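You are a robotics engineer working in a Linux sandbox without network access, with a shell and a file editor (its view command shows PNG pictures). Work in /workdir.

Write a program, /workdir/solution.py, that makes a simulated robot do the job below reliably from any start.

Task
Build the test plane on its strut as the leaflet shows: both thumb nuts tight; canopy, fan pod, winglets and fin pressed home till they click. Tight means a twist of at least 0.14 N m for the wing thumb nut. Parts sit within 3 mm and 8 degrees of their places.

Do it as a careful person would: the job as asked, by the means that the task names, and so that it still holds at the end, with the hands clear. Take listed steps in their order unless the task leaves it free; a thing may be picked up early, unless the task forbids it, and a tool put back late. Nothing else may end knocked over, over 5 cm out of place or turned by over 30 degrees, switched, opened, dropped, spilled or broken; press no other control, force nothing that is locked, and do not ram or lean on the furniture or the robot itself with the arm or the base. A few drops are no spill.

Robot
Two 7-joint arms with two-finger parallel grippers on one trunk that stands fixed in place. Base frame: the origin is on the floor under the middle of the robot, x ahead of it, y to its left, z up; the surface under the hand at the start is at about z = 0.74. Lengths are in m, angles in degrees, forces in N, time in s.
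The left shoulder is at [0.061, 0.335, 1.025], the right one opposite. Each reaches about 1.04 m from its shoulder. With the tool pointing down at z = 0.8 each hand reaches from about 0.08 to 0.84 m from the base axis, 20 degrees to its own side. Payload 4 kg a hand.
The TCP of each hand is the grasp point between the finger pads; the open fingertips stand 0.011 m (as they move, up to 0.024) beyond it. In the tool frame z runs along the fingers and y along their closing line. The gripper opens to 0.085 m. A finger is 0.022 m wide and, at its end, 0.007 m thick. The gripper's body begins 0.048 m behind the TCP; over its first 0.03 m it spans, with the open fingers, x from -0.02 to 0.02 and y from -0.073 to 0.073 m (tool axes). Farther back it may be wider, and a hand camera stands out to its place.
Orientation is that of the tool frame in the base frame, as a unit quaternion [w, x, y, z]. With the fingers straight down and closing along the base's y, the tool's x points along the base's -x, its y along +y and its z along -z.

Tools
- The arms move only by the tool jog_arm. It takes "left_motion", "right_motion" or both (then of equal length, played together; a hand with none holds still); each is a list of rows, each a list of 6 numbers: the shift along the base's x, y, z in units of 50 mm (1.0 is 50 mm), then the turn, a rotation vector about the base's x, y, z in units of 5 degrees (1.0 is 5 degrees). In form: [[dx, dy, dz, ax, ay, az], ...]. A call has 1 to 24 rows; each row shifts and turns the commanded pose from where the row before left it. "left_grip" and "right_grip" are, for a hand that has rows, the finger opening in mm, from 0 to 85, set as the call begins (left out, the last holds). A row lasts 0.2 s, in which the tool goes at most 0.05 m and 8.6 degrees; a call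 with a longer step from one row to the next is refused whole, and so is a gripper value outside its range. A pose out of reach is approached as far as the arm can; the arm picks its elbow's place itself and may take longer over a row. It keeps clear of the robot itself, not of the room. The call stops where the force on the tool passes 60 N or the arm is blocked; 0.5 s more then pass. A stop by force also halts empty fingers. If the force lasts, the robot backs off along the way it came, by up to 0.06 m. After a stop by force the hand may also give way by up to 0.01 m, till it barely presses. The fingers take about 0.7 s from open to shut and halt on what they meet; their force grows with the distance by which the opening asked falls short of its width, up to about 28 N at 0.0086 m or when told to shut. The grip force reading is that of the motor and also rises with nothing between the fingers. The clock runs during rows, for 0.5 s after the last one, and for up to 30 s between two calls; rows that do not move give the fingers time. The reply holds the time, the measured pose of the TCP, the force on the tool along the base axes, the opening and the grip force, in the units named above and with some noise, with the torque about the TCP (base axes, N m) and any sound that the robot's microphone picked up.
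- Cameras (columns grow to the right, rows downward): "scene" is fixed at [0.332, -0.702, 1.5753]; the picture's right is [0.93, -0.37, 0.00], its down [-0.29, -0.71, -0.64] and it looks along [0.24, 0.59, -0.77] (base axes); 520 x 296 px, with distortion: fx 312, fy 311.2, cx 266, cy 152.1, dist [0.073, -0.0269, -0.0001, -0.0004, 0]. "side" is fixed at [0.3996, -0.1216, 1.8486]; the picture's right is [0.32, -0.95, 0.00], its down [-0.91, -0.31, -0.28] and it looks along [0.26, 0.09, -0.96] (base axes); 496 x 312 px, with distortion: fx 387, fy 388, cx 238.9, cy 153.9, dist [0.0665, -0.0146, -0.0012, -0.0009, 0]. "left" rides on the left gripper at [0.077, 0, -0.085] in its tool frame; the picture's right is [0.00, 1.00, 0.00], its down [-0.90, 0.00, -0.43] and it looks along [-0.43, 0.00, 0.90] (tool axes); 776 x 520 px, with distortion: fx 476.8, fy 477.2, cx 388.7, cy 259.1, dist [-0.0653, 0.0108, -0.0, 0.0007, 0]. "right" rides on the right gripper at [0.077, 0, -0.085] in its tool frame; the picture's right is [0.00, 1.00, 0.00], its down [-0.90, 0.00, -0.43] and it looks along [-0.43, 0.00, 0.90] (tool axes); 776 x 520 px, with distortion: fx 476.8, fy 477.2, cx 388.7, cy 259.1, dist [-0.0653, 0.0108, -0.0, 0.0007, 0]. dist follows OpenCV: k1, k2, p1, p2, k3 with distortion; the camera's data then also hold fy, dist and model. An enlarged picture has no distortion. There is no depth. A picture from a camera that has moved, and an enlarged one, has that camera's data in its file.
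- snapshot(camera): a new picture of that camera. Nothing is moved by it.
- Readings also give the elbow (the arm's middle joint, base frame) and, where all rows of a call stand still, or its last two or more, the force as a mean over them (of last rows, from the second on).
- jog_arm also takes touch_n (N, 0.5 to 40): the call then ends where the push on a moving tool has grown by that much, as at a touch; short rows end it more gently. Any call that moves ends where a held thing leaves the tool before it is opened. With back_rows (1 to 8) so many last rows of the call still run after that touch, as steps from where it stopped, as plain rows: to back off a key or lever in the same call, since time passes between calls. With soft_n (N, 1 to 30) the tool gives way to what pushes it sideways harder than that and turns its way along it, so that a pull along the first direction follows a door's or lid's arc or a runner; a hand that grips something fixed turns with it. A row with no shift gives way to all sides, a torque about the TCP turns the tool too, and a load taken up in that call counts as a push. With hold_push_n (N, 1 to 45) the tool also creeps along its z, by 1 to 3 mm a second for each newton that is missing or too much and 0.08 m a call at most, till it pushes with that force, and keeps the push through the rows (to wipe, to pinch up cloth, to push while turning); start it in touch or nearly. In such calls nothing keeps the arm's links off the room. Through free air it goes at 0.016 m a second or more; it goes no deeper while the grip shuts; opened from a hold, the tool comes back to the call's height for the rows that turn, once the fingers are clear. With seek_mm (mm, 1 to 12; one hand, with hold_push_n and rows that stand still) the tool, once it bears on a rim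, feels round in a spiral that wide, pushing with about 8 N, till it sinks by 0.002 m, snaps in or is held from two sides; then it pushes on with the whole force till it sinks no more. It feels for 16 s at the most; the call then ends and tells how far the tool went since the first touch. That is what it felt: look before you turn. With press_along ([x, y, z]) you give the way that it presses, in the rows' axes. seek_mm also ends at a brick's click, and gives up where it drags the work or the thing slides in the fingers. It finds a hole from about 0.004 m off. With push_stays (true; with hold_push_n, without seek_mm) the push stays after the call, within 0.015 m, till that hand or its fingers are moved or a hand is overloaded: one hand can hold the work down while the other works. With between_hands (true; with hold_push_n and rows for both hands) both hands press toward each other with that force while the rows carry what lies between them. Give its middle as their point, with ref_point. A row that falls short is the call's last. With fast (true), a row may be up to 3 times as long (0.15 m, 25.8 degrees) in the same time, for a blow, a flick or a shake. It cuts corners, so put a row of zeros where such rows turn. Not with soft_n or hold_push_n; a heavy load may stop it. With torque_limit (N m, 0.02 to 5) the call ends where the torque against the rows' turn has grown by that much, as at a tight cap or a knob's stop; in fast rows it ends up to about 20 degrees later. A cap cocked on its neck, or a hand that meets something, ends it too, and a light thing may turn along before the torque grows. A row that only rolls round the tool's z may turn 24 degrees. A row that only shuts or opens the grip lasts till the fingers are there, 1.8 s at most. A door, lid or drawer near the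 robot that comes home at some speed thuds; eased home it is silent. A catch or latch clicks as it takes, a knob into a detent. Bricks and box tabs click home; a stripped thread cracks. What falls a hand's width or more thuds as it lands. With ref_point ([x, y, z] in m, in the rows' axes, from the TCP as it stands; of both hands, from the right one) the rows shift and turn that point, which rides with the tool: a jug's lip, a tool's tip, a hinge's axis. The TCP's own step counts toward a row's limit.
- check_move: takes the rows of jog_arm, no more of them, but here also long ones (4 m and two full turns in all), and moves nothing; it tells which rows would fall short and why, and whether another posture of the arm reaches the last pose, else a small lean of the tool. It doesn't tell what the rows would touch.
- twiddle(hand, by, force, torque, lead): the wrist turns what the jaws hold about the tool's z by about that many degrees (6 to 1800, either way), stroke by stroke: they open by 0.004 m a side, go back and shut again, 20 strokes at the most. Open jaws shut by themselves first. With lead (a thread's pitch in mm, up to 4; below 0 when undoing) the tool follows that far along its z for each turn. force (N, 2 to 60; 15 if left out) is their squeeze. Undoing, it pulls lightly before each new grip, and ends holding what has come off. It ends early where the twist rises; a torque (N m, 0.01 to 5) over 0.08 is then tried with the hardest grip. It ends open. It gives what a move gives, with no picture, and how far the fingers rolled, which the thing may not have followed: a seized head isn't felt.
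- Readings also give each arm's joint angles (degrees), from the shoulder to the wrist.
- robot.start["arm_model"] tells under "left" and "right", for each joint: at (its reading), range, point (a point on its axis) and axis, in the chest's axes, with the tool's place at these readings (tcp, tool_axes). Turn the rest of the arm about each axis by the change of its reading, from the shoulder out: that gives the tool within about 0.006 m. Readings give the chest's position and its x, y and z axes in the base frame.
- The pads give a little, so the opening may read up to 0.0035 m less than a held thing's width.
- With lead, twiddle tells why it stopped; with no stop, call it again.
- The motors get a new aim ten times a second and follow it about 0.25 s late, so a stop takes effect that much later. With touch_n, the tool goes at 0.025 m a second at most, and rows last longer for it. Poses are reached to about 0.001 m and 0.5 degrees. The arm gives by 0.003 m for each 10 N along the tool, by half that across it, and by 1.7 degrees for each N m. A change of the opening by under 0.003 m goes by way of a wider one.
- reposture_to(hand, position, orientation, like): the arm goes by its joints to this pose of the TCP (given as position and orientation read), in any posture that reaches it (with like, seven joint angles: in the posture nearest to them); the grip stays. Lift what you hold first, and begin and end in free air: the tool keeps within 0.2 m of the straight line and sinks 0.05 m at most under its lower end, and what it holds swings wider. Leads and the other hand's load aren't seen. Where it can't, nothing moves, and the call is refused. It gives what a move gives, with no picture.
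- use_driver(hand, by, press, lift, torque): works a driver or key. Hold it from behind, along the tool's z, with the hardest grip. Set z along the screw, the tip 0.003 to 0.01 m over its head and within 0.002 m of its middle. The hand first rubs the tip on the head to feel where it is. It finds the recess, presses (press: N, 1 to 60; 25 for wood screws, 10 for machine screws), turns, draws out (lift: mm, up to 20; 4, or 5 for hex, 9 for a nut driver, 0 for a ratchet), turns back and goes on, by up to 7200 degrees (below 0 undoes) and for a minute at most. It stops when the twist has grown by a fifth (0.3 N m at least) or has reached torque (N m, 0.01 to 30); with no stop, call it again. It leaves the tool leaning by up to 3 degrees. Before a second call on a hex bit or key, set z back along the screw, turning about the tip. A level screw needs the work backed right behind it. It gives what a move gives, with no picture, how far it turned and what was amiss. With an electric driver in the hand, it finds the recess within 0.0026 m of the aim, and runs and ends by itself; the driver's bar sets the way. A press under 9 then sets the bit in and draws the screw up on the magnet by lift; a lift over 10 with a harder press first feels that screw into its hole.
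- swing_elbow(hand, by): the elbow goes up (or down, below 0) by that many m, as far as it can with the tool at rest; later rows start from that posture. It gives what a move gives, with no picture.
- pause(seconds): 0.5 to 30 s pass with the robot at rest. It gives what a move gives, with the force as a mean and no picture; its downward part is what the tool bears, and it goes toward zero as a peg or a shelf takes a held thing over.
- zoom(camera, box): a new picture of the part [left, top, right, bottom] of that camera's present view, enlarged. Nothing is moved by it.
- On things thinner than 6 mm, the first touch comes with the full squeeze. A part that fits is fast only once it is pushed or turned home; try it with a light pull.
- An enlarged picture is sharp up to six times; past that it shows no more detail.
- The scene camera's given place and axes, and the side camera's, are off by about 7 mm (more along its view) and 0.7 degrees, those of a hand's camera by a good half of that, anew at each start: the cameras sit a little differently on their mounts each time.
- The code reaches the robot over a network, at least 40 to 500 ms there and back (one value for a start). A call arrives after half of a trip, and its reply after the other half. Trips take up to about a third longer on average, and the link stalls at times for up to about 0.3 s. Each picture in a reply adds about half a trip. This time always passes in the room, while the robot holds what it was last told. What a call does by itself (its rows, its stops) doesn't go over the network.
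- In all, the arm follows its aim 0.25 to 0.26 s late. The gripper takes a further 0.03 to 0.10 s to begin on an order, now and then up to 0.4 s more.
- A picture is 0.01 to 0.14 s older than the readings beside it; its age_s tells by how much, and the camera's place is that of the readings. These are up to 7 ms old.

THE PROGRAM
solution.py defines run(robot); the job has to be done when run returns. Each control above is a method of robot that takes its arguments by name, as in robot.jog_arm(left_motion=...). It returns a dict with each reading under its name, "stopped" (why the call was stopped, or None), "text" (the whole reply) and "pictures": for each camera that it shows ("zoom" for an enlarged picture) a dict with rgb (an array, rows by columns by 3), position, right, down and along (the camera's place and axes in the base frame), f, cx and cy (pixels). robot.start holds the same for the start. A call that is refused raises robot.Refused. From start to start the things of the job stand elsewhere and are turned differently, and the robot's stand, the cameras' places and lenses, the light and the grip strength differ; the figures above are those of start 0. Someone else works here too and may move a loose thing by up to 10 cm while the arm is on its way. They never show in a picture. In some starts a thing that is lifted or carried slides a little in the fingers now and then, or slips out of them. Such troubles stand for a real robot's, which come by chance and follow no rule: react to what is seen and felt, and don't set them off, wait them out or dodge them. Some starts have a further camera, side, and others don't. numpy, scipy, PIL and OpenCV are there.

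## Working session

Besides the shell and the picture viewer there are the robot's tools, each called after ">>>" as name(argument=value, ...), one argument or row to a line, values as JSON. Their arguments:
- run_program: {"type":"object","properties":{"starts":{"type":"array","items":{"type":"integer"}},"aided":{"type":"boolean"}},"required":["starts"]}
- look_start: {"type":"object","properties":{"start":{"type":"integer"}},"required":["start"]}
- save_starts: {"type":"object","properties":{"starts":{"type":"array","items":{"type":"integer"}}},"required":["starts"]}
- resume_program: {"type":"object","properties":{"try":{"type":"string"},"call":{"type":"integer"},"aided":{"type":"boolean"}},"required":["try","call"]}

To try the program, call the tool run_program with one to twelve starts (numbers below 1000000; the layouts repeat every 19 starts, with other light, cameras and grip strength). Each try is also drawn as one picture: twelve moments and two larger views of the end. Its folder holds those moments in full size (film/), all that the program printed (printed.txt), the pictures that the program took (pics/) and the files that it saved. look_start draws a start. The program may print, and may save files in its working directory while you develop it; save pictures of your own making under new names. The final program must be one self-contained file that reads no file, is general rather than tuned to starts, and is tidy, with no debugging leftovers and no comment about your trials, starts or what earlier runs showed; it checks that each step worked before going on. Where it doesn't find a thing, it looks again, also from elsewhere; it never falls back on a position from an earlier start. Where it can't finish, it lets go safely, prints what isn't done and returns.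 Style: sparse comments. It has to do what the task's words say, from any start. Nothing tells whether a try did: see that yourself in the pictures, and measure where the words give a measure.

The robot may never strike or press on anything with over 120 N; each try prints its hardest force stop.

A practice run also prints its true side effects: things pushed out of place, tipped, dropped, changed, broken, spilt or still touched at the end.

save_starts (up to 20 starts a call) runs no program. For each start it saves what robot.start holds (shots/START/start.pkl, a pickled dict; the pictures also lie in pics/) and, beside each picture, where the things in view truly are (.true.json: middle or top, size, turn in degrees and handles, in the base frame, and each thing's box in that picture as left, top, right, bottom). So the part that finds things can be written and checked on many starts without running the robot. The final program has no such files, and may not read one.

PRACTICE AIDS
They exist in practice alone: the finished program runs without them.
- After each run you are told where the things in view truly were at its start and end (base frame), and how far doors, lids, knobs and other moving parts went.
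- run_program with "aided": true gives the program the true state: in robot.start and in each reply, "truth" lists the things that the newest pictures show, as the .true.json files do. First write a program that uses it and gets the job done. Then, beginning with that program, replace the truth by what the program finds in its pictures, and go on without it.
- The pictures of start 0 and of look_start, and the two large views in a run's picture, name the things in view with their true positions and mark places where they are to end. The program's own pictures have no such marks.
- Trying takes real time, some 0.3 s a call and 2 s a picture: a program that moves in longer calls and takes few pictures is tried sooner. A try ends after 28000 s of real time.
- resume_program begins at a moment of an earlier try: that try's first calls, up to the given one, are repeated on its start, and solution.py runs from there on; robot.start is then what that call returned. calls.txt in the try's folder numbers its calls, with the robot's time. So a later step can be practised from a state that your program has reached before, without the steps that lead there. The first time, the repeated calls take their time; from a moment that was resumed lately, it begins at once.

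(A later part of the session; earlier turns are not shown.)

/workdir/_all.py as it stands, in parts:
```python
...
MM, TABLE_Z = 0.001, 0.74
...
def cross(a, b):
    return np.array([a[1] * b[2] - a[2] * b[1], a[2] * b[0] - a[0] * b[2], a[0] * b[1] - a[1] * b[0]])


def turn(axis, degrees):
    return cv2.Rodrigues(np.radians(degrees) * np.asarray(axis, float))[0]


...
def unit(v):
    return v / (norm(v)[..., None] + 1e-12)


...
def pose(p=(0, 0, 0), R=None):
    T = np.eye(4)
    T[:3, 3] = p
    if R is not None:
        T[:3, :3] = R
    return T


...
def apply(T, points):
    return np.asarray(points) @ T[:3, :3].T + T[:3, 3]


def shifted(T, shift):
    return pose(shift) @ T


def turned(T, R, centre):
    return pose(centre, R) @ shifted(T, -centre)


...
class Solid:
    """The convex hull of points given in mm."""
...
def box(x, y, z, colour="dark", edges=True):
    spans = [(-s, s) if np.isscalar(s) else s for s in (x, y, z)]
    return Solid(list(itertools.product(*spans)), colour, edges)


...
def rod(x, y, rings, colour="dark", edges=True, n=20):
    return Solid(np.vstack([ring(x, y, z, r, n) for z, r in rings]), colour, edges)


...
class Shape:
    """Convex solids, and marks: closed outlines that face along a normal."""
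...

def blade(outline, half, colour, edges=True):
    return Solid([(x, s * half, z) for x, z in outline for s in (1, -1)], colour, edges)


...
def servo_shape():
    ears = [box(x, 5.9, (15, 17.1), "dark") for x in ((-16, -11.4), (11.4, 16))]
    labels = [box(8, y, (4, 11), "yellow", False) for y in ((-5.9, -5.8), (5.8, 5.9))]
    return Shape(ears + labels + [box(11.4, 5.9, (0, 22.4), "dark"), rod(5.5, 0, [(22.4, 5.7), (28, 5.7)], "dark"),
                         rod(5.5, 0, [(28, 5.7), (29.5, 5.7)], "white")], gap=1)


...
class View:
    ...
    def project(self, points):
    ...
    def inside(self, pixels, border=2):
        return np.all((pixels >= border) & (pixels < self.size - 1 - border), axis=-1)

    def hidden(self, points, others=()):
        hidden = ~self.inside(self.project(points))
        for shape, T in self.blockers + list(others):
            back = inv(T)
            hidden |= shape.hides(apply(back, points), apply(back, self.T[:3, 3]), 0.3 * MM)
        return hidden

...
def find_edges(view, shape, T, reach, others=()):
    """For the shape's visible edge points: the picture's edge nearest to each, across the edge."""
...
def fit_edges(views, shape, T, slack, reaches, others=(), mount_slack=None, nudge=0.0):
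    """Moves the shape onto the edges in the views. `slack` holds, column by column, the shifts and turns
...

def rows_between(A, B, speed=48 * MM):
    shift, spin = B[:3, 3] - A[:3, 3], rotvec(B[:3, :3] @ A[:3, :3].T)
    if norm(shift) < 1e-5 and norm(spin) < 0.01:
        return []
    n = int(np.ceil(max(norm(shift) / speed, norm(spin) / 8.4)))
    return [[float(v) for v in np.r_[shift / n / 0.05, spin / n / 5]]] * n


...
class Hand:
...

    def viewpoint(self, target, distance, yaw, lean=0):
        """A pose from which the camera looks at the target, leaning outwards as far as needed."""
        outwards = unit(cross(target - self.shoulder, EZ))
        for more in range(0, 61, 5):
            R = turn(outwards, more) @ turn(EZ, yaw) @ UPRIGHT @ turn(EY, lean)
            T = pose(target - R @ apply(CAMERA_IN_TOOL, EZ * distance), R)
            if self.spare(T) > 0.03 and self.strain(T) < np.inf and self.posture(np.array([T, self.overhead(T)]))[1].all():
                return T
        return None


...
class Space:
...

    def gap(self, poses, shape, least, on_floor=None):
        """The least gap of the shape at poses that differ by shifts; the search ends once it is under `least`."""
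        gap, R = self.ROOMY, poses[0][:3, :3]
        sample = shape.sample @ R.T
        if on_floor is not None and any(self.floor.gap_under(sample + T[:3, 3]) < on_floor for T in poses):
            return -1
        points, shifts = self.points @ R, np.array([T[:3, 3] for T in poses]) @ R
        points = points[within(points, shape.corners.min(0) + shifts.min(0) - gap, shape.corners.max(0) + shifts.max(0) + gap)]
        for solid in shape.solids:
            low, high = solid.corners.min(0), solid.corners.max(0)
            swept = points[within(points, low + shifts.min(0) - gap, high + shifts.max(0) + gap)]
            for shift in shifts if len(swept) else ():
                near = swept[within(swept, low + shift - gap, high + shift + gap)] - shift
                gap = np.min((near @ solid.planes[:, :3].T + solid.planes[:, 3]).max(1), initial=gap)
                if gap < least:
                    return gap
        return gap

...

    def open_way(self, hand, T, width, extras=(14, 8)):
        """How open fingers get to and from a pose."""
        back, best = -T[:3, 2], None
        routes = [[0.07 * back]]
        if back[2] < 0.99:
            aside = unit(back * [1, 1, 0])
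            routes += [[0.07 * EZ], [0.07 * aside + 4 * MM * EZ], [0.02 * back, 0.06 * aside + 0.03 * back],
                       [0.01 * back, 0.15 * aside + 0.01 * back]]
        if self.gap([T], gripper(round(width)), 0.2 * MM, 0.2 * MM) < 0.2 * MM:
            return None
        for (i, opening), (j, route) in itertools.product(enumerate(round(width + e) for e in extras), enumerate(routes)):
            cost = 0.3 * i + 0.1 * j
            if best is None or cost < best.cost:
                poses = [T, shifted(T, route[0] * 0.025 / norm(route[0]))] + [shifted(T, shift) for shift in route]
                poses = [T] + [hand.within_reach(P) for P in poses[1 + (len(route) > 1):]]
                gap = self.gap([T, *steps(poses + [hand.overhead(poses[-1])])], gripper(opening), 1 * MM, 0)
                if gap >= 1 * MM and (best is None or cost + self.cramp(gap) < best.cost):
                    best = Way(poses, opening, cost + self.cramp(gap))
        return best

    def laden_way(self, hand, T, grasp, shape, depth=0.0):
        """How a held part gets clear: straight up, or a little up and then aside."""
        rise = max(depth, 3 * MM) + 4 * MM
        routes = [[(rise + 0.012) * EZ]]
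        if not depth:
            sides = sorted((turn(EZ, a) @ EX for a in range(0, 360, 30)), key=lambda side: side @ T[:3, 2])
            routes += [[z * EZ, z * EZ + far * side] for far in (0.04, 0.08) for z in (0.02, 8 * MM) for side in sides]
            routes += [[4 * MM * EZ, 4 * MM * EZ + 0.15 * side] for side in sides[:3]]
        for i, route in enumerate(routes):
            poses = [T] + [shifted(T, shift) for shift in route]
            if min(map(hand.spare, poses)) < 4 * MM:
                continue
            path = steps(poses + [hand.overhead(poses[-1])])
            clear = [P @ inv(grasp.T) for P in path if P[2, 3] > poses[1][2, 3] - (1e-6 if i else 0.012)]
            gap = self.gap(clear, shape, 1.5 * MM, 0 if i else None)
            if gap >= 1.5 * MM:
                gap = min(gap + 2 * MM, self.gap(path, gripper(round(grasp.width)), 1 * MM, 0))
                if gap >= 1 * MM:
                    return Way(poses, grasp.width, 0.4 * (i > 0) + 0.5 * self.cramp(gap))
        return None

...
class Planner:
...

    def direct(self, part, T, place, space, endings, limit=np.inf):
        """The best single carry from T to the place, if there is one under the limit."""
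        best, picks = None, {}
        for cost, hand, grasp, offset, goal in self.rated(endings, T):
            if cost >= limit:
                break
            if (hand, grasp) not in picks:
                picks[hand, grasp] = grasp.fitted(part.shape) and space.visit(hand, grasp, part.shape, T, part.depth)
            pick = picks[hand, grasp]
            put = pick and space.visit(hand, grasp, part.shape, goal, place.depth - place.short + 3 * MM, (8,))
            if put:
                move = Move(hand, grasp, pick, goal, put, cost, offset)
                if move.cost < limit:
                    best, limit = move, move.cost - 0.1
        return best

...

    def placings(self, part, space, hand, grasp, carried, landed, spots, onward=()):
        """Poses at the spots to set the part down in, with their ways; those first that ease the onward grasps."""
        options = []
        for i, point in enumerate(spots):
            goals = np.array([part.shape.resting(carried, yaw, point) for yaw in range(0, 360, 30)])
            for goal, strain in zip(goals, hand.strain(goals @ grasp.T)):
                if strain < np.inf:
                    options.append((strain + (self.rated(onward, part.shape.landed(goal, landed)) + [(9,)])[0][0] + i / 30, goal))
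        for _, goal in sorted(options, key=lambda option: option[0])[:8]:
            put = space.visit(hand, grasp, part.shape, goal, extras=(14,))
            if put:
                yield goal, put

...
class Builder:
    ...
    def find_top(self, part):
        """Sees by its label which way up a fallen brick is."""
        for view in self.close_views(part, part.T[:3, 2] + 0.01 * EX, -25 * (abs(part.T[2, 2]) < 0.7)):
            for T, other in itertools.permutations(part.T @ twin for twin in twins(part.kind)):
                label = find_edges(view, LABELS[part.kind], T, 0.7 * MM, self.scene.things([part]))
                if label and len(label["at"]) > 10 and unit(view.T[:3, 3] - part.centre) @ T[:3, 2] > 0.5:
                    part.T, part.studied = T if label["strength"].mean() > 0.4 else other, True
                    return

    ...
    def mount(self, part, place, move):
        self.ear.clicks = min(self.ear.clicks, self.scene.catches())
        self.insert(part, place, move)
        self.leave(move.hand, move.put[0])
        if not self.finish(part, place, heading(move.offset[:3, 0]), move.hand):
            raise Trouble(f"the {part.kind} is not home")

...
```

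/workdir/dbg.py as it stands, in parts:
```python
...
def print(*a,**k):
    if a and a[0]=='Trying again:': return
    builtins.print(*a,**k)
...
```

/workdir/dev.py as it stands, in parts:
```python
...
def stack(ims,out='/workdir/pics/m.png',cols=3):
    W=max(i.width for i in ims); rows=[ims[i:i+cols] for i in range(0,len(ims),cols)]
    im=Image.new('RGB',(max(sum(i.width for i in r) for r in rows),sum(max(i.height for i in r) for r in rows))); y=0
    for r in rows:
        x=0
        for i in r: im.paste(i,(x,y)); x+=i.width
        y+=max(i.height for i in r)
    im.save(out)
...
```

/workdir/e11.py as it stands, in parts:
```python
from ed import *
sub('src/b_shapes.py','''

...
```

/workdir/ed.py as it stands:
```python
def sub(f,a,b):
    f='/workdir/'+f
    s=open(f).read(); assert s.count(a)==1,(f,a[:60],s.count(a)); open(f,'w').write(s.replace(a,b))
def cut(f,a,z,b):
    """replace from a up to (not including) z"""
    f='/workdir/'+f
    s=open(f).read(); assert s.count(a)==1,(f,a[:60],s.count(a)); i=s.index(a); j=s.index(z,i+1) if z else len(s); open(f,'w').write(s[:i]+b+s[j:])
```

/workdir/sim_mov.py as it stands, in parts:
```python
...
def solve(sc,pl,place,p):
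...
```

```bash
cd /workdir; cat src/a_geometry.py src/c_vision.py
```

```text
"""Builds the test plane on its strut, step by step as the leaflet shows."""
import collections
import copy
import functools
import itertools

import cv2
import numpy as np
from scipy.spatial import ConvexHull
from scipy.spatial.transform import Rotation

MM, TABLE_Z = 0.001, 0.74
EX, EY, EZ = np.eye(3)
UPRIGHT = np.diag([1.0, -1.0, -1.0])


# ---------------------------------------------------------------- geometry

def cross(a, b):
    return np.array([a[1] * b[2] - a[2] * b[1], a[2] * b[0] - a[0] * b[2], a[0] * b[1] - a[1] * b[0]])


def turn(axis, degrees):
    return cv2.Rodrigues(np.radians(degrees) * np.asarray(axis, float))[0]


def rotvec(R):
    return Rotation.from_matrix(R).as_rotvec(degrees=True)


def norm(v):
    return np.sqrt(np.einsum("...i,...i", v, v))


def unit(v):
    return v / (norm(v)[..., None] + 1e-12)


def angle(a, b):
    return np.degrees(np.arctan2(norm(cross(a, b)), a @ b))


def swing(a, b):
    """The least turn that takes direction a to b."""
    axis = cross(a, b)
    return turn(unit(axis if norm(axis) > 1e-9 else cross(a, EY + 0.01)), angle(a, b))


def heading(v):
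    return np.degrees(np.arctan2(v[1], v[0]))


def within(points, low, high):
    inside = (points > low) & (points < high)
    return inside[:, 0] & inside[:, 1] & inside[:, 2]


def pose(p=(0, 0, 0), R=None):
    T = np.eye(4)
    T[:3, 3] = p
    if R is not None:
        T[:3, :3] = R
    return T


def inv(T):
    return pose(-T[:3, :3].T @ T[:3, 3], T[:3, :3].T)


def apply(T, points):
    return np.asarray(points) @ T[:3, :3].T + T[:3, 3]


def shifted(T, shift):
    return pose(shift) @ T


def turned(T, R, centre):
    return pose(centre, R) @ shifted(T, -centre)


def apart(A, B):
    """Distance and angle between two poses."""
    return norm(A[:3, 3] - B[:3, 3]), norm(rotvec(A[:3, :3] @ B[:3, :3].T))


class Solid:
    """The convex hull of points given in mm."""

    def __init__(self, points, colour="dark", edges=True):
        points = np.asarray(points, float) * MM
        self.hull = ConvexHull(points)
        self.corners = points[self.hull.vertices]
        self.planes = self.hull.equations[np.unique(self.hull.equations.round(5), axis=0, return_index=True)[1]]
        self.colour, self.has_edges = colour, edges

    def edges(self):
        hull = self.hull
        for i, (face, others) in enumerate(zip(hull.simplices, hull.neighbors)):
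            for k, j in enumerate(others):
                n1, n2 = hull.equations[i, :3], hull.equations[j, :3]
                if i < j and n1 @ n2 < 0.99999:
                    a, b = hull.points[np.delete(face, k)]
                    yield a, b, n1, n2, n1 @ n2 < 0.6

    def skin(self, gap):
        points = []
        for face in self.hull.points[self.hull.simplices]:
            sides = norm(face - np.roll(face, 1, 0))
            a, b, c = np.roll(face, 2 - sides.argmin(), 0)
            u, v = np.meshgrid(*(np.linspace(0, 1, int(1.5 * side / gap) + 2) for side in (sides.max(), sides.min())))
            points.append(a + np.outer(u, b - a) + np.outer(u * v, c - b))
        return np.vstack(points)


def box(x, y, z, colour="dark", edges=True):
    spans = [(-s, s) if np.isscalar(s) else s for s in (x, y, z)]
    return Solid(list(itertools.product(*spans)), colour, edges)


def ring(x, y, z, r, n=20):
    a = np.linspace(0, 2 * np.pi, n, endpoint=False)
    return np.c_[x + r * np.cos(a), y + r * np.sin(a), np.full(n, z)]


def rod(x, y, rings, colour="dark", edges=True, n=20):
    return Solid(np.vstack([ring(x, y, z, r, n) for z, r in rings]), colour, edges)


def oblong(x, y, z, half_x, half_y, corner=0.0):
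    if not corner:
        return np.array([[x + i * half_x, y + j * half_y, z] for i, j in ((1, 1), (-1, 1), (-1, -1), (1, -1))])
    points = []
    for k, centre in enumerate(oblong(x, y, z, half_x - corner, half_y - corner)):
        a = np.radians(90 * k + np.arange(0, 91, 30))
        points.append(centre + corner * np.c_[np.cos(a), np.sin(a), 0 * a])
    return np.vstack(points)


class Shape:
    """Convex solids, and marks: closed outlines that face along a normal."""

    def __init__(self, solids, marks=(), gap=1.5):
        self.solids = solids
        lines = [e for s in solids if s.has_edges for e in s.edges()]
        for outline, normal in marks:
            outline = np.asarray(outline) * MM
            lines += [(a, b, normal, normal, True) for a, b in zip(outline, np.roll(outline, 1, 0))]
        rows = []
        for a, b, n1, n2, sharp in lines:
            n = max(1, int(norm(b - a) / (gap * MM)))
            at = a + np.outer((np.arange(n) + 0.5) / n, b - a)
            rows.append(np.c_[at, np.tile(np.r_[unit(b - a), n1, n2, sharp], (n, 1))])
        rows = np.vstack(rows) if rows else np.zeros((0, 13))
        self.at, self.along, self.n1, self.n2 = (rows[:, i:i + 3] for i in (0, 3, 6, 9))
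        self.sharp = rows[:, 12] > 0
        self.corners = np.vstack([s.corners for s in solids])
        self.middle = (self.corners.min(0) + self.corners.max(0)) / 2
        self.radius = norm(self.corners - self.middle).max()
        self.colour = max(solids, key=lambda solid: solid.hull.volume).colour
        self.centres = np.array([(s.corners.min(0) + s.corners.max(0)) / 2 for s in solids])
        self.radii = np.array([norm(s.corners - c).max() for s, c in zip(solids, self.centres)])

    def skin(self):
        gap = 3 * MM
        points = np.vstack([self.corners] + [s.skin(gap) for s in self.solids])
        return points[np.unique(np.floor(points / gap) @ [1, 1e3, 1e6], return_index=True)[1]]

    def sample(self):
        return np.vstack([self.corners, self.skin[::len(self.skin) // 1500 + 1]])

    def size(self):
        """The mean area of its outline."""
        return ConvexHull(self.corners).area / 4

    def pieces(self):
        return [Shape([solid]) for solid in self.solids]

    def planes(self):
        return Solid(self.corners / MM).planes

    def distance(self, points):
        """How near the points come to its convex hull."""
        near = points[norm(points - self.middle) < self.radius + 0.01]
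        return np.min((near @ self.planes[:, :3].T + self.planes[:, 3]).max(1), initial=0.01)

    def stances(self):
        """The directions that may point up when it lies at rest."""
        planes = self.planes
        mass = np.average([s.corners.mean(0) for s in self.solids], 0, [s.hull.volume for s in self.solids])
        depths = planes @ np.r_[mass, 1]
        steady = ((mass - planes[:, :3] * depths[:, None]) @ planes[:, :3].T + planes[:, 3]).max(1) < 0.05 * MM
        found = [EZ]
        for up in -planes[steady, :3][np.argsort(-depths[steady])]:
            if all(angle(up, other) > 14 for other in found):
                found.append(up)
        return found

    def resting(self, up, yaw, point):
        """The pose in which it lies on the table with its middle over the point."""
        R = turn(EZ, yaw) @ swing(up, EZ)
        return pose(np.r_[(point - R @ self.middle)[:2], TABLE_Z - (self.corners @ up).min()], R)

    def landed(self, T, up):
        """The pose after it has settled on the table from T, with `up` upwards."""
        T = turned(T, swing(T[:3, :3] @ up, EZ), apply(T, self.middle))
        return shifted(T, EZ * (TABLE_Z - apply(T, self.corners)[:, 2].min()))

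    def hides(self, points, eye, grow=-0.3 * MM):
        """Which of the points are hidden from the eye (all in the shape's own frame)."""
        hidden = np.zeros(len(points), bool)
        way = eye - points
        to = self.centres[:, None] - points
        nearest = np.clip((to * way).sum(2) / (way ** 2).sum(1), 0, 1)
        passing = norm(nearest[..., None] * way - to) < self.radii[:, None] + abs(grow)
        for i in np.flatnonzero(passing.any(1)):
            solid, near = self.solids[i], np.flatnonzero(passing[i] & ~hidden)
            height = points[near] @ solid.planes[:, :3].T + solid.planes[:, 3] - grow
            rate = way[near] @ solid.planes[:, :3].T
            t = -height / np.where(np.abs(rate) < 1e-12, 1e-12, rate)
            enter = np.where(rate < 0, t, 0).max(1)
            leave = np.where(rate >= 0, t, 1).min(1)
            hidden[near] |= np.maximum(enter, 0) < leave
        return hidden

    def seen_edges(self, eye):
        way = unit(eye - self.at)
        f1, f2 = (self.n1 * way).sum(1), (self.n2 * way).sum(1)
        keep = np.flatnonzero((f1 * f2 < 0) | (self.sharp & (f1 > 0.05) & (f2 > 0.05)))
        return keep[~self.hides(self.at[keep], eye)]


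def joined(things, origin):
    """Several shapes at their poses as one, in the frame `origin`."""
    things = [(shape, inv(origin) @ T) for shape, T in things]
    whole = Shape([Solid(apply(T, s.corners) / MM, s.colour, False) for shape, T in things for s in shape.solids])
    whole.at = np.vstack([apply(T, shape.at) for shape, T in things])
    whole.along, whole.n1, whole.n2 = (np.vstack([getattr(shape, name) @ T[:3, :3].T for shape, T in things])
                                       for name in ("along", "n1", "n2"))
    whole.sharp = np.concatenate([shape.sharp for shape, _ in things])
    return whole


# ------------------------------------------------------------------ vision

# Log ratios red/green and green/blue against the mat, with their spreads.
COLOURS = {"mat": (0, 0, 0.07, 0.06), "white": (0.33, 0.02, 0.06, 0.05), "dark": (0.3, -0.03, 0.07, 0.06),
           "wood": (0.4, 0.21, 0.05, 0.06), "navy": (0.12, -0.3, 0.14, 0.08), "green": (-0.33, 0.32, 0.17, 0.09),
           "red": (1.35, 0.09, 0.3, 0.09), "orange": (0.98, 0.62, 0.14, 0.16), "yellow": (0.45, 0.85, 0.13, 0.24)}
CODE = {name: i for i, name in enumerate(COLOURS)}
ALIKE = np.eye(len(COLOURS))
ALIKE[CODE["navy"], CODE["dark"]] = ALIKE[CODE["white"], CODE["dark"]] = ALIKE[CODE["wood"], CODE["white"]] = 0.4
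# Glare makes yellow look as pale as wood.
ALIKE[CODE["yellow"], CODE["wood"]] = 0.7
KIN = [{"dark", "navy"}, {"red", "orange"}, {"orange", "yellow"}, {"yellow", "wood"}, {"green"}, {"white", "wood"}]
BLANK = 255


class View:
    """A picture with its camera; `mount` corrects the camera's stated pose, and the `known` things may show in it."""

    def __init__(self, picture, mount, blockers=()):
        axes = np.array([picture["right"], picture["down"], picture["along"]]).T
        self.stated = pose(picture["position"], Rotation.from_matrix(axes).as_matrix())
        self.f = np.array([picture["f"], picture.get("fy", picture["f"])])
        self.c = np.array([picture["cx"], picture["cy"]])
        self.dist = np.array(picture.get("dist", np.zeros(5)), float)
        self.rgb = picture["rgb"]
        self.size = np.array(self.rgb.shape[1::-1])
        self.mount, self.blockers = mount, list(blockers)
        self.nudge, self.known = np.zeros(3), []
        self._tones = {}

    @property
    def T(self):
        return shifted(self.stated @ self.mount, self.nudge)

    def coarse(self, point, pixel):
        """The view scaled down so that a pixel spans that length at the point."""
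        n = max(1, int(pixel * self.f[0] / norm(point - self.T[:3, 3])))
        view = copy.copy(self)
        view.colours = self.colours[::n, ::n]
        view.f, view.c, view.size = self.f / n, self.c / n, np.array(view.colours.shape[::-1])
        return view

    def project(self, points):
        q = apply(inv(self.T), points)
        n = q[..., :2] / np.maximum(q[..., 2:], 1e-3)
        x, y = np.clip(n[..., 0], -2, 2), np.clip(n[..., 1], -2, 2)
        k1, k2, p1, p2 = self.dist[:4]
        r2 = x * x + y * y
        k = 1 + k1 * np.minimum(r2, 1.5) + k2 * np.minimum(r2, 1.5) ** 2
        return np.stack([x * k + 2 * p1 * x * y + p2 * (r2 + 2 * x * x),
                         y * k + 2 * p2 * x * y + p1 * (r2 + 2 * y * y)], -1) * self.f + self.c

    def on_level(self, pixels, z):
        K = np.array([[self.f[0], 0, self.c[0]], [0, self.f[1], self.c[1]], [0, 0, 1]])
        n = cv2.undistortPoints(np.array(pixels, float).reshape(-1, 1, 2), K, self.dist)[:, 0]
        T = self.T
        rays = np.c_[n, np.ones(len(n))] @ T[:3, :3].T
        return T[:3, 3] + rays * ((z - T[2, 3]) / np.minimum(rays[:, 2], -1e-3))[:, None]

    def inside(self, pixels, border=2):
        return np.all((pixels >= border) & (pixels < self.size - 1 - border), axis=-1)

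    def hidden(self, points, others=()):
        hidden = ~self.inside(self.project(points))
        for shape, T in self.blockers + list(others):
            back = inv(T)
            hidden |= shape.hides(apply(back, points), apply(back, self.T[:3, 3]), 0.3 * MM)
        return hidden

    def tones(self, blur):
        """Log brightness and two colour contrasts, which shadows change little."""
        if blur not in self._tones:
            logs = np.log(cv2.GaussianBlur(self.rgb.astype(np.float32), (0, 0), blur) + 40)
            mix = np.array([[0.33, 0.33, 0.33], [1.0, -1.0, 0], [0.5, 0.5, -1.0]], np.float32)
            self._tones[blur] = logs @ mix.T
        return self._tones[blur]

    def colours(self):
        logs = np.log(cv2.GaussianBlur(self.rgb.astype(np.float32), (0, 0), 0.6) + 8)
        teal = (logs[..., 1] - logs[..., 0] > 0.15) & (np.abs(logs[..., 1] - logs[..., 2]) < 0.22)
        logs -= np.median(logs[teal], axis=0) if teal.mean() > 0.02 else np.log([85, 120, 118])
        a, b = logs[..., 0] - logs[..., 1], logs[..., 1] - logs[..., 2]
        codes = np.argmin([((a - a0) / sa) ** 2 + ((b - b0) / sb) ** 2 + 2 * np.log(sa * sb)
                           for a0, b0, sa, sb in COLOURS.values()], axis=0).astype(np.uint8)
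        light = logs.mean(2)
        plain = (codes == CODE["white"]) | (codes == CODE["dark"]) | ((codes == CODE["mat"]) & (light < -1.15))
        codes[plain] = np.where(light > 0, CODE["white"], CODE["dark"])[plain]
        return codes

    def paint(self, shape, T, canvas, origin=0):
        """Draws the shape's solids in their colour codes, the nearer over the farther."""
        eye = apply(inv(T), self.T[:3, 3])
        pixels = (8 * (self.project(apply(T, shape.corners)) - origin)).astype(np.int32)
        pieces = zip(shape.solids, np.split(pixels, np.cumsum([len(s.corners) for s in shape.solids])))
        for solid, corners in sorted(pieces, key=lambda piece: -norm(piece[0].corners.mean(0) - eye)):
            cv2.fillConvexPoly(canvas, cv2.convexHull(corners), CODE[solid.colour], shift=3)
        return canvas

    def uncovered(self, others):
        """The pixels that are hidden neither by the fingers nor by the other things."""
        canvas = np.full(self.size[::-1], BLANK, np.uint8)
        for shape, T in self.blockers:
            self.paint(shape, T, canvas)
        canvas = cv2.erode(canvas, np.ones((7, 7)))
        for shape, T in others:
            if apply(inv(self.T), T[:3, 3])[2] > 0:
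                self.paint(shape, T, canvas)
        return cv2.erode(canvas, np.ones((5, 5))) == BLANK

    def patch(self, shape, T, free):
        """The shape drawn, the picture's colours and the free pixels, cut out with a border; and the cut's corner."""
        pixels = self.project(apply(T, shape.corners))
        border = int(6 * MM * self.f[0] / norm(T[:3, 3] - self.T[:3, 3])) + 1
        x0, y0 = low = np.clip(pixels.min(0) - border, 0, self.size).astype(int)
        x1, y1 = np.clip(pixels.max(0) + border + 1, 0, self.size).astype(int)
        drawn = np.full((y1 - y0, x1 - x0), BLANK, np.uint8)
        if drawn.size:
            self.paint(shape, T, drawn, low)
        return drawn, self.colours[y0:y1, x0:x1], free[y0:y1, x0:x1], low, border


def shades(colours):
    """The codes under which the colours may show."""
    return np.flatnonzero(ALIKE[[CODE[c] for c in colours]].max(0) > 0.5)


def likeness(sights, shape, T, on_mat=True):
    """How well the colours in (view, free pixels) pairs agree with the shape, 0 to 1, and the area seen of it."""
    odd = np.full(len(COLOURS), 0.5 * on_mat)
    odd[[CODE[s.colour] for s in shape.solids]], odd[CODE["mat"]] = on_mat, 0
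    right, area, spilt = np.zeros(len(COLOURS)), np.zeros(len(COLOURS)), 0
    for view, free in sights:
        drawn, colours, free, _, border = view.patch(shape, T, free)
        inner = (drawn != BLANK) & free
        if inner.any():
            around = cv2.blur((drawn != BLANK).astype(np.float32), (2 * border - 1,) * 2) > 0.001
            pixel = (norm(T[:3, 3] - view.T[:3, 3]) / view.f[0]) ** 2
            right += np.bincount(drawn[inner], ALIKE[drawn[inner], colours[inner]], len(COLOURS)) * pixel
            area += np.bincount(drawn[inner], None, len(COLOURS)) * pixel
            spilt += odd[colours[around & free & ~inner]].sum() * pixel
    worst = np.min((right + 15 * MM ** 2) / (0.4 * area + 15 * MM ** 2), initial=1) if on_mat else 1
    return worst * right.sum() / (area.sum() + spilt + 20 * MM ** 2), area.sum()


def blobs(view, free, colours, height, on_mat=True):
    """Connected patches of the colours: their areas, and their middles on the level of `height`."""
    mask = (np.isin(view.colours, shades(colours)) & free).astype(np.uint8)
    mask = cv2.morphologyEx(cv2.morphologyEx(mask, cv2.MORPH_CLOSE, np.ones((3, 3))), cv2.MORPH_OPEN, np.ones((3, 3)))
    count, labels, stats, middles = cv2.connectedComponentsWithStats(mask)
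    rim = cv2.dilate(labels.astype(np.float32), np.ones((9, 9))).astype(int) * (free & (labels == 0))
    green = np.bincount(rim[view.colours == CODE["mat"]], None, count) / (np.bincount(rim.ravel(), None, count) + 1)
    points = view.on_level(middles.clip(0, view.size), height)
    areas = stats[:, cv2.CC_STAT_AREA] * (norm(points - view.T[:3, 3]) / view.f[0]) ** 2
    return [(areas[i], points[i]) for i in range(1, count) if green[i] > 0.45 or not on_mat]


def onto_blob(view, free, shape, T, colours, point):
    """Slides the shape over the table until what is visible of its colours has its middle at the point."""
    for _ in range(3):
        drawn, _, clear, origin, _ = view.patch(shape, T, free)
        rows, columns = np.nonzero(np.isin(drawn, [CODE[c] for c in colours]) & clear)
        if not len(rows):
            break
        shift = point - view.on_level(origin + [columns.mean(), rows.mean()], point[2])[0]
        T = shifted(T, shift)
        if norm(shift) < 3 * MM:
            break
    return T


def find_edges(view, shape, T, reach, others=()):
    """For the shape's visible edge points: the picture's edge nearest to each, across the edge."""
    eye = view.T[:3, 3]
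    seen = shape.seen_edges(apply(inv(T), eye))
    seen = seen[~view.hidden(apply(T, shape.at[seen]), others)]
    at, along = apply(T, shape.at[seen]), shape.along[seen] @ T[:3, :3].T
    pixels = view.project(at)
    tangent = view.project(at + 0.1 * MM * along) - pixels
    scale = view.f[0] / norm(apply(T, shape.middle) - eye)
    keep = norm(tangent) > 0.025 * MM * scale
    seen, at, pixels, tangent = seen[keep], at[keep], pixels[keep], unit(tangent[keep])
    if len(at) < 3:
        return None
    normal = tangent[:, ::-1] * [1, -1]
    span = max(reach * scale, 2.0)
    blur = 0.7 if span < 8 else 1.2 if span < 20 else 2.4
    step = max(0.5, span / 16)
    offsets = np.arange(-int(span / step) - 2, int(span / step) + 3) * step
    profile = 0
    for slide in (-1.5, 0, 1.5):
        grid = ((pixels + slide * blur * tangent)[:, None] + offsets[:, None] * normal[:, None]).astype(np.float32)
        profile = profile + cv2.remap(view.tones(blur), grid[..., 0], grid[..., 1], cv2.INTER_LINEAR,
                                      borderMode=cv2.BORDER_REPLICATE) / 3
    slope = norm(profile[:, 2:] - profile[:, :-2]) / (2 * step) * blur
    before, middle, after = slope[:, :-2], slope[:, 1:-1], slope[:, 2:]
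    offsets = offsets[2:-2]
    merit = np.where((middle >= before) & (middle > after), np.sqrt(middle), 0) * np.exp(-0.7 * (offsets / span) ** 2)
    best = np.arange(len(at)), merit.argmax(1)
    bend = before[best] - 2 * middle[best] + after[best]
    offset = offsets[best[1]] + step * np.clip(0.5 * (before[best] - after[best]) / np.minimum(bend, -1e-9), -1, 1)
    strength = np.where(merit[best] > 0, np.clip((middle[best] - 0.006) / 0.03, 0, 1), 0)
    return dict(seen=seen, at=at, pixels=pixels, normal=normal, offset=offset, strength=strength, scale=scale)


class Fit:
    def __init__(self, T, score, count, spread):
        self.T, self.score, self.count, self.spread = T, score, count, spread


def fit_edges(views, shape, T, slack, reaches, others=(), mount_slack=None, nudge=0.0):
    """Moves the shape onto the edges in the views. `slack` holds, column by column, the shifts and turns
    (m, rad) that may be expected. With `mount_slack`, the camera's mount is fitted as well."""
    slack = np.diag(slack) if np.ndim(slack) == 1 else slack
    k = slack.shape[1]
    total = np.zeros(k + 6 + 3 * len(views))
    for reach in reaches:
        found = [find_edges(v, shape, T, reach * MM, others) for v in views]
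        centre = apply(T, shape.middle)
        rows = []
        for i, (view, e) in enumerate(zip(views, found)):
            if e is None:
                continue
            C = view.T
            J = np.stack([((view.project(e["at"] + 1e-4 * a) - e["pixels"]) * e["normal"]).sum(1) for a in np.eye(3)], 1)
            J /= 1e-4 * e["scale"]
            A = np.zeros((len(J), len(total)))
            A[:, :k] = np.c_[J, np.cross(e["at"] - centre, J)] @ slack
            if mount_slack is not None:
                A[:, k:k + 6] = -np.c_[J @ C[:3, :3], np.cross(e["at"] - C[:3, 3], J) @ C[:3, :3]] * mount_slack
            A[:, k + 6 + 3 * i:k + 9 + 3 * i] = -J * nudge
            rows.append(np.c_[A, e["offset"] / e["scale"], e["strength"]])
        if not rows:
            return Fit(T, 0.0, 0, np.inf)
        rows = np.vstack(rows)
        A, r, strength = rows[:, :-2], rows[:, -2], rows[:, -1]
        step = np.zeros(len(total))
        for width in np.array([0.8, 0.5, 0.35, 0.3, 0.3]) * reach * MM:
            w = strength / (1 + ((r - A @ step) / width) ** 2) ** 2 / max(2 * width, 0.6 * MM) ** 2
            H = A.T @ (A * w[:, None]) + np.eye(len(total))
            step = np.linalg.solve(H, A.T @ (w * r) - total)
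        total += step
        move = slack @ step[:k]
        T = shifted(turned(T, turn(move[3:], np.degrees(1)), centre), move[:3])
        if mount_slack is not None:
            move = step[k:k + 6] * mount_slack
            views[0].mount[:] = views[0].mount @ pose(move[:3], turn(move[3:], np.degrees(1)))
        for i, view in enumerate(views):
            view.nudge = view.nudge + nudge * step[k + 6 + 3 * i:k + 9 + 3 * i]
    score = np.mean(np.minimum(1, 2 * strength) * np.exp(-0.5 * ((r - A @ step) / (0.4 * MM)) ** 2))
    spread = np.sqrt(np.diag(slack @ np.linalg.inv(H)[:k, :k] @ slack.T))
    return Fit(T, score, len(r), spread)
```

```bash
cd /workdir; cat > unused.py <<'EOF'
import ast,collections,glob,re
src=''.join(open(f).read() for f in sorted(glob.glob('src/*.py'))); tree=ast.parse(src)
loads=collections.Counter(); 
for n in ast.walk(tree):
    if isinstance(n,ast.Name) and isinstance(n.ctx,ast.Load): loads[n.id]+=1
    if isinstance(n,ast.Attribute) and isinstance(n.ctx,ast.Load): loads[n.attr]+=1
kw=collections.Counter(k.arg for n in ast.walk(tree) if isinstance(n,ast.Call) for k in n.keywords)
for n in ast.walk(tree):
    if isinstance(n,(ast.FunctionDef,ast.ClassDef)) and not loads[n.name] and not n.name.startswith('__'): print('unused def',n.name)
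    if isinstance(n,ast.Attribute) and isinstance(n.ctx,ast.Store) and not loads[n.attr]: print('unused attr',n.attr)
    if isinstance(n,ast.FunctionDef):
        used={m.id for m in ast.walk(n) if isinstance(m,ast.Name) and isinstance(m.ctx,ast.Load)}
        for a in n.args.args:
            if a.arg not in used and a.arg!='self': print('unused arg',n.name,a.arg)
        for m in ast.walk(n):
            if isinstance(m,ast.Name) and isinstance(m.ctx,ast.Store) and m.id not in used and m.id!='_': print('unused local',n.name,m.id)
        names=[a.arg for a in n.args.args if a.arg!='self']; nd=len(n.args.defaults)
        calls=[c for c in ast.walk(tree) if isinstance(c,ast.Call) and (getattr(c.func,'id',None)==n.name or getattr(c.func,'attr',None)==n.name)]
        for i,a in enumerate(names):
            if i>=len(names)-nd and calls:
                given=[len(c.args)>i or any(k.arg==a for k in c.keywords) or any(isinstance(x,ast.Starred) for x in c.args) for c in calls]
                if not any(given): print('default never overridden',n.name,a)
                if all(given): print('default never used',n.name,a)
for n in tree.body:
    if isinstance(n,ast.Assign):
        for m in ast.walk(n):
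            if isinstance(m,ast.Name) and isinstance(m.ctx,ast.Store) and not loads[m.id]: print('unused global',m.id)
    if isinstance(n,(ast.Import,ast.ImportFrom)):
        for a in n.names:
            if not loads[a.asname or a.name]: print('unused import',a.name)
print(collections.Counter(len(l)//10*10 for l in src.split('\n') if len(l)>=110))
print([l.strip() for l in src.split('\n') if '#' in l])
EOF
python3 unused.py; grep -n "nudge\|spread\|\.count\b\|e\[\"seen\"\]\|\"seen\"" src/*.py | cut -c1-160
```

```text
default never overridden blade edges
default never used find_edges others
default never overridden fit_edges nudge
default never used rows_between speed
unused def run
default never overridden inside border
default never used hidden others
default never used viewpoint lean
default never used gap on_floor
default never used open_way extras
default never used laden_way depth
default never overridden direct limit
default never used placings onward
Counter({110: 109, 120: 39, 130: 6})
['# ---------------------------------------------------------------- geometry', '# ------------------------------------------------- the kit, in mm, x forward', '# Only these marks tell the top of a brick from its bottom.', '# ---------------------------------------------------------------- the hand', '# ------------------------------------------------------------------ vision', '# Log ratios red/green and green/blue against the mat, with their spreads.', '# Glare makes yellow look as pale as wood.', '# ------------------------------------------------------------------ motion', '# ------------------------------------------------------------------- scene', "# A wide thing may rise away from the robot as steeply as the leaflet does; past the mat's ends there may be a wall.", '#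 ---------------------------------------------------------------- planning', "# The closing direction (degrees from the part's x) and its roll, the width, the middle of the grip, and a cost.", '# By how many degrees the closing line may be rolled and turned off a pinch when a part is only shifted.', '# What may point up as a fallen part is set down on its way to standing upright, and once it has come to rest.', '# Shifting a fallen part as it lies is the last resort, but comes first off the plane or after a miss.', '# ---------------------------------------------------------------- the job', '# Looking', '# Handling', '# Held by its edges, a plate settles along their wedge and turns in its own plane.']
src/c_vision.py:5:# Log ratios red/green and green/blue against the mat, with their spreads.
src/c_vision.py:30:        self.nudge, self.known = np.zeros(3), []
src/c_vision.py:35:        return shifted(self.stated @ self.mount, self.nudge)
src/c_vision.py:209:    def __init__(self, T, score, count, spread):
src/c_vision.py:210:        self.T, self.score, self.count, self.spread = T, score, count, spread
src/c_vision.py:213:def fit_edges(views, shape, T, slack, reaches, others=(), mount_slack=None, nudge=0.0):
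src/c_vision.py:233:            A[:, k + 6 + 3 * i:k + 9 + 3 * i] = -J * nudge
src/c_vision.py:251:            view.nudge = view.nudge + nudge * step[k + 6 + 3 * i:k + 9 + 3 * i]
src/c_vision.py:253:    spread = np.sqrt(np.diag(slack @ np.linalg.inv(H)[:k, :k] @ slack.T))
src/c_vision.py:254:    return Fit(T, score, len(r), spread)
src/d_hand.py:40:                self.clicks += line.count("snap") - line.count("pop")
src/e_scene.py:283:        return inv(seen) @ fit.T if fit.score > 0.45 and fit.count > 15 and alike > 0.25 else None
src/g_build.py:252:                   key=lambda fit: fit.score * min(fit.count, 40))
src/g_build.py:253:        return inv(hand.at) @ (slid if slid.score > max(firm.score + margin, 0.7) and slid.count >= 25 else firm).T
```

```bash
cd /workdir; cat > e1.py <<'EOF'
from ed import *
A,B,C,D,E,F,G=['src/'+n+'.py' for n in('a_geometry','b_shapes','c_vision','d_hand','e_scene','f_plan','g_build')]
sub(B,'''def blade(outline, half, colour, edges=True):
    return Solid([(x, s * half, z) for x, z in outline for s in (1, -1)], colour, edges)''','''def blade(outline, half, colour):
    return Solid([(x, s * half, z) for x, z in outline for s in (1, -1)], colour)''')
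sub(B,'''    return Shape(ears + labels + [box(11.4, 5.9, (0, 22.4), "dark"), rod(5.5, 0, [(22.4, 5.7), (28, 5.7)], "dark"),
                         rod(5.5, 0, [(28, 5.7), (29.5, 5.7)], "white")], gap=1)''','''    horn = [rod(5.5, 0, [(22.4, 5.7), (28, 5.7)], "dark"), rod(5.5, 0, [(28, 5.7), (29.5, 5.7)], "white")]
    return Shape(ears + labels + [box(11.4, 5.9, (0, 22.4), "dark")] + horn, gap=1)''')
sub(C,'''        self.mount, self.blockers = mount, list(blockers)
        self.nudge, self.known = np.zeros(3), []
''','''        self.mount, self.blockers, self.known = mount, [], []
''')
sub(C,'def __init__(self, picture, mount, blockers=()):','def __init__(self, picture, mount):')
sub(C,'return shifted(self.stated @ self.mount, self.nudge)','return self.stated @ self.mount')
sub(C,'''    def inside(self, pixels, border=2):
        return np.all((pixels >= border) & (pixels < self.size - 1 - border), axis=-1)''','''    def inside(self, pixels):
        return np.all((pixels >= 2) & (pixels < self.size - 3), axis=-1)''')
sub(C,'def hidden(self, points, others=()):','def hidden(self, points, others):')
sub(C,'def find_edges(view, shape, T, reach, others=()):','def find_edges(view, shape, T, reach, others):')
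sub(C,'''    seen, at, pixels, tangent = seen[keep], at[keep], pixels[keep], unit(tangent[keep])''','''    at, pixels, tangent = at[keep], pixels[keep], unit(tangent[keep])''')
sub(C,'''    return dict(seen=seen, at=at, pixels=pixels, normal=normal, offset=offset, strength=strength, scale=scale)


class Fit:
    def __init__(self, T, score, count, spread):
        self.T, self.score, self.count, self.spread = T, score, count, spread
''','''    return Edges(at, pixels, normal, offset, strength, scale)
''')
sub(C,'''BLANK = 255
''','''BLANK = 255
Edges = collections.namedtuple("Edges", "at pixels normal offset strength scale")
Fit = collections.namedtuple("Fit", "T score count")
''')
s=open(C).read(); i=s.index('def fit_edges(')
s=s[:i]+'''def fit_edges(views, shape, T, slack, reaches, others=(), mount_slack=None):
    """Moves the shape onto the edges in the views. `slack` holds, column by column, the shifts and turns
    (m, rad) that may be expected. With `mount_slack`, the camera's mount is fitted as well."""
    slack = np.diag(slack) if np.ndim(slack) == 1 else slack
    k = slack.shape[1]
    total = np.zeros(k + 6)
    for reach in reaches:
        centre, rows = apply(T, shape.middle), []
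        for view in views:
            e, C = find_edges(view, shape, T, reach * MM, others), view.T
            if e is None:
                continue
            J = np.stack([((view.project(e.at + 1e-4 * a) - e.pixels) * e.normal).sum(1) for a in np.eye(3)], 1)
            J /= 1e-4 * e.scale
            A = np.zeros((len(J), len(total)))
            A[:, :k] = np.c_[J, np.cross(e.at - centre, J)] @ slack
            if mount_slack is not None:
                A[:, k:] = -np.c_[J @ C[:3, :3], np.cross(e.at - C[:3, 3], J) @ C[:3, :3]] * mount_slack
            rows.append(np.c_[A, e.offset / e.scale, e.strength])
        if not rows:
            return Fit(T, 0.0, 0)
        rows = np.vstack(rows)
        A, r, strength = rows[:, :-2], rows[:, -2], rows[:, -1]
        step = np.zeros(len(total))
        for width in np.array([0.8, 0.5, 0.35, 0.3, 0.3]) * reach * MM:
            w = strength / (1 + ((r - A @ step) / width) ** 2) ** 2 / max(2 * width, 0.6 * MM) ** 2
            step = np.linalg.solve(A.T @ (A * w[:, None]) + np.eye(len(total)), A.T @ (w * r) - total)
        total += step
        move = slack @ step[:k]
        T = shifted(turned(T, turn(move[3:], np.degrees(1)), centre), move[:3])
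        if mount_slack is not None:
            move = step[k:] * mount_slack
            views[0].mount[:] = views[0].mount @ pose(move[:3], turn(move[3:], np.degrees(1)))
    return Fit(T, np.mean(np.minimum(1, 2 * strength) * np.exp(-0.5 * ((r - A @ step) / (0.4 * MM)) ** 2)), len(r))
'''
open(C,'w').write(s)
sub(G,'''len(label["at"]) > 10''','len(label.at) > 10')
sub(G,'label["strength"].mean()','label.strength.mean()')
sub(D,'def rows_between(A, B, speed=48 * MM):','def rows_between(A, B, speed):')
sub(D,'def viewpoint(self, target, distance, yaw, lean=0):','def viewpoint(self, target, distance, yaw, lean):')
sub(F,'def gap(self, poses, shape, least, on_floor=None):','def gap(self, poses, shape, least, on_floor):')
sub(F,'def open_way(self, hand, T, width, extras=(14, 8)):','def open_way(self, hand, T, width, extras):')
sub(F,'def laden_way(self, hand, T, grasp, shape, depth=0.0):','def laden_way(self, hand, T, grasp, shape, depth):')
sub(F,'''    def direct(self, part, T, place, space, endings, limit=np.inf):
        """The best single carry from T to the place, if there is one under the limit."""
        best, picks = None, {}''','''    def direct(self, part, T, place, space, endings):
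        """The best single carry from T to the place, if there is one."""
        best, limit, picks = None, np.inf, {}''')
sub(F,'landed, spots, onward=()):','landed, spots, onward=()):')
EOF
python3 e1.py; grep -n "View(" src/*.py dev.py | cut -c1-150; awk 'length>120 {print FILENAME": "FNR": "length}' src/*.py | tr '\n' ' '
```

```text
src/d_hand.py:56:        self.lens = View(start["pictures"][side], self.mount)
src/d_hand.py:234:        view = View(self.ear.listen(reply)["pictures"][name], self.mount)
dev.py:83:        d=pk(f); v=View(d,mounts[n.split('_')[0]]); v.tool=d['tool']; v.blockers=[(gripper(round(d['opening']),False),d['tool'])]; V[n]=v
dev.py:98:    v=View(d,d['mount']); v.blockers=[(gripper(round(d['opening']),False),d['tool'])]; v.tool=d['tool']; v.name=name; return v
src/b_shapes.py: 19: 121 src/d_hand.py: 22: 125 src/d_hand.py: 202: 126 src/d_hand.py: 233: 126 src/d_hand.py: 245: 123 src/e_scene.py: 84: 126 src/e_scene.py: 125: 124 src/e_scene.py: 129: 123 src/e_scene.py: 149: 125 src/e_scene.py: 213: 121 src/e_scene.py: 216: 125 src/e_scene.py: 227: 128 src/e_scene.py: 247: 121 src/e_scene.py: 259: 126 src/e_scene.py: 317: 121 src/e_scene.py: 342: 121 src/e_scene.py: 351: 122 src/e_scene.py: 354: 130 src/e_scene.py: 355: 134 src/e_scene.py: 385: 123 src/f_plan.py: 12: 127 src/f_plan.py: 148: 127 src/f_plan.py: 172: 122 src/f_plan.py: 232: 121 src/f_plan.py: 300: 130 src/f_plan.py: 310: 130 src/f_plan.py: 321: 133 src/f_plan.py: 325: 135 src/f_plan.py: 385: 125 src/f_plan.py: 416: 124 src/g_build.py: 36: 122 src/g_build.py: 131: 121 src/g_build.py: 134: 126 src/g_build.py: 153: 127 src/g_build.py: 165: 126 src/g_build.py: 235: 122 src/g_build.py: 286: 124 src/g_build.py: 491: 121 src/g_build.py: 536: 125 
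```

```bash
cd /workdir; awk 'length>120 {print FILENAME":"FNR":"$0}' src/*.py | sed 's/src\///'
```

```text
b_shapes.py:19:        return [(x, s * half * w, top - depth * d) for s in (1, -1) for w, d in ((0.8, 0), (1, 0.3), (1, 0.7), (0.6, 1))]
d_hand.py:22:    spots = [a + (b - a) * np.clip((point - a) @ (b - a) / (norm(b - a) ** 2 + 1e-12), 0, 1) for a, b in zip(path, path[1:])]
d_hand.py:202:            route = [self.within_reach(pose(A[:3, 3] + u * (B - A)[:3, 3], turn(turn(EZ, u * along) @ (first + u * change), 1)
d_hand.py:233:            reply, name = self.robot.zoom(camera=self.side, box=[int(v) for v in np.r_[centre - half, centre + half]]), "zoom"
d_hand.py:245:            if self.spare(T) > 0.03 and self.strain(T) < np.inf and self.posture(np.array([T, self.overhead(T)]))[1].all():
e_scene.py:84:               for area, point in blobs(view, free, ["wood"], level, False) if 2e-3 < area < 5e-3 for yaw in range(0, 360, 6)]
e_scene.py:125:        # A wide thing may rise away from the robot as steeply as the leaflet does; past the mat's ends there may be a wall.
e_scene.py:129:        height = np.maximum(taken * 18 * MM, wide * np.sqrt(3) * self.CELL * (depth - 1.5)) * (np.cumsum(self.bare, 0) > 0)
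e_scene.py:149:                cv2.fillConvexPoly(bare, cv2.convexHull(np.c_[self.cell(apply(T, solid.corners))[::-1]].astype(np.int32)), 0)
e_scene.py:213:                        for start in (T, turned(T, turn(EZ, 180), apply(T, RACK.middle))) for along in range(-24, 25, 8)]
e_scene.py:216:                    likeness(sights, SHAPES[kind], fit.T @ slot, False)[0] for kind, slot in RACK_SLOTS if kind != "aerial"))
e_scene.py:227:            alike = likeness([(v, v.uncovered([t for t in others if t[0] is not RACK])) for v in seen], part.shape, T, False)[0]
e_scene.py:247:        other = self.refit(part, turned(fit.T, turn(fit.T[:3, 2], 180), apply(fit.T, part.shape.middle)), views, reaches)
e_scene.py:259:        if area > 60 * MM ** 2 and (alike < 0.5 or fit.score < (0.35 if part.kind in PROPPED else 0.55) * 0.8 ** part.doubts):
e_scene.py:317:        """The unexplained patches of the part's colour: the rays through them to the table, and their relative sizes."""
e_scene.py:342:        """The poses at the point that agree best with the views, on the table and in any attitude, with their scores."""
e_scene.py:351:        loose = [shifted(T, EZ * max(depth, 0)) for T, depth in zip(loose, depths) if depth < 4 * MM + 0.3 * shape.radius]
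e_scene.py:354:            for score, T in sorted(((likeness(sights, shape, T, False)[0], T) for T in poses), key=lambda guess: -guess[0])[:150]:
e_scene.py:355:                if len(best) < 12 and all(turning(part.kind, T, other @ twin) > 25 for _, other in best for twin in twins(part.kind)):
e_scene.py:385:            for R in [*Rotation.create_group("O").as_matrix(), *(turn(axis, 20) for axis in np.r_[np.eye(3), -np.eye(3)])]:
f_plan.py:12:    "servo": [Pinch(90, 11.8, (2, 0, 14)), Pinch(0, 32, (0, 0, 18), 1)] + [Pinch(a, 11.8, (5.5, 0, 32), 1.2) for a in (0, 90)],
f_plan.py:148:        points = points[within(points, shape.corners.min(0) + shifts.min(0) - gap, shape.corners.max(0) + shifts.max(0) + gap)]
f_plan.py:172:        for (i, opening), (j, route) in itertools.product(enumerate(round(width + e) for e in extras), enumerate(routes)):
f_plan.py:232:            found += [(cost + g.cost, hand, g, offset, seat @ offset) for cost, g in zip(costs, choice) if cost < np.inf]
f_plan.py:300:                    options.append((strain + (self.rated(onward, part.shape.landed(goal, landed)) + [(9,)])[0][0] + i / 30, goal))
f_plan.py:310:        spots = {hand: list(self.spots(part, hand, np.r_[0.5, self.scene.seat(place)[1, 3] / 2, TABLE_Z])) for hand in self.hands}
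f_plan.py:321:                for goal, put in self.placings(part, space, hand, grasp, up if grasp.square else lying, landed, spots[hand], onward):
f_plan.py:325:                        costs = (c for c, h, g, *stand in self.rated(turns, move.landing)[:6] if later.visit(h, g, shape, move.landing)
f_plan.py:385:            out = way and space.gap(steps([start, end]), fingers, 1 * MM, 0) >= 1 * MM and space.open_way(hand, end, 0, (0,))
f_plan.py:416:                if then and then[0][0] < max([0.8] + [now[0] + 0.4 for now in self.picks(other, self.space(other), EZ, 1)]):
g_build.py:36:            if self.planner and self.planner.space(None).gap(steps([T, hand.overhead(T)]), gripper(85), 0, 0.01) < 4 * MM:
g_build.py:131:        score, T = max(itertools.chain(*self.scene.guesses(part, point, views), [(0, None)]), key=lambda guess: guess[0])
g_build.py:134:            views = (view for view in itertools.islice(self.close_views(part, EY, -5, 0.5), 4) if self.scene.rays(part, view))
g_build.py:153:                    view = self.look(part.centre, distance, heading(side) + yaw, lean + more, [hand], part.shape.radius + 0.01)
g_build.py:165:                best, other = scene.either_end(part, part.T, views, [2, 1.5, 1, 0.7] if canopy else [6, 4, 3, 2, 1.5, 1, 0.7])
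g_build.py:235:        """The held part's pose in the tool frame. It is taken to have slid if that fits the view better by the margin."""
g_build.py:286:        seat = shifted(scene.aligned(place, view, [(part.shape, hand.at @ hold)]) @ place.T, place.short * EZ) @ move.offset
g_build.py:491:        choice = (part, self.planner.relay(part, place)) if doubtful and not part.studied else self.planner.choose(place)
g_build.py:536:        return missing + ["thumb nut not tight" for place in places if place.kind == "thumb nut" and place not in self.tight]
```

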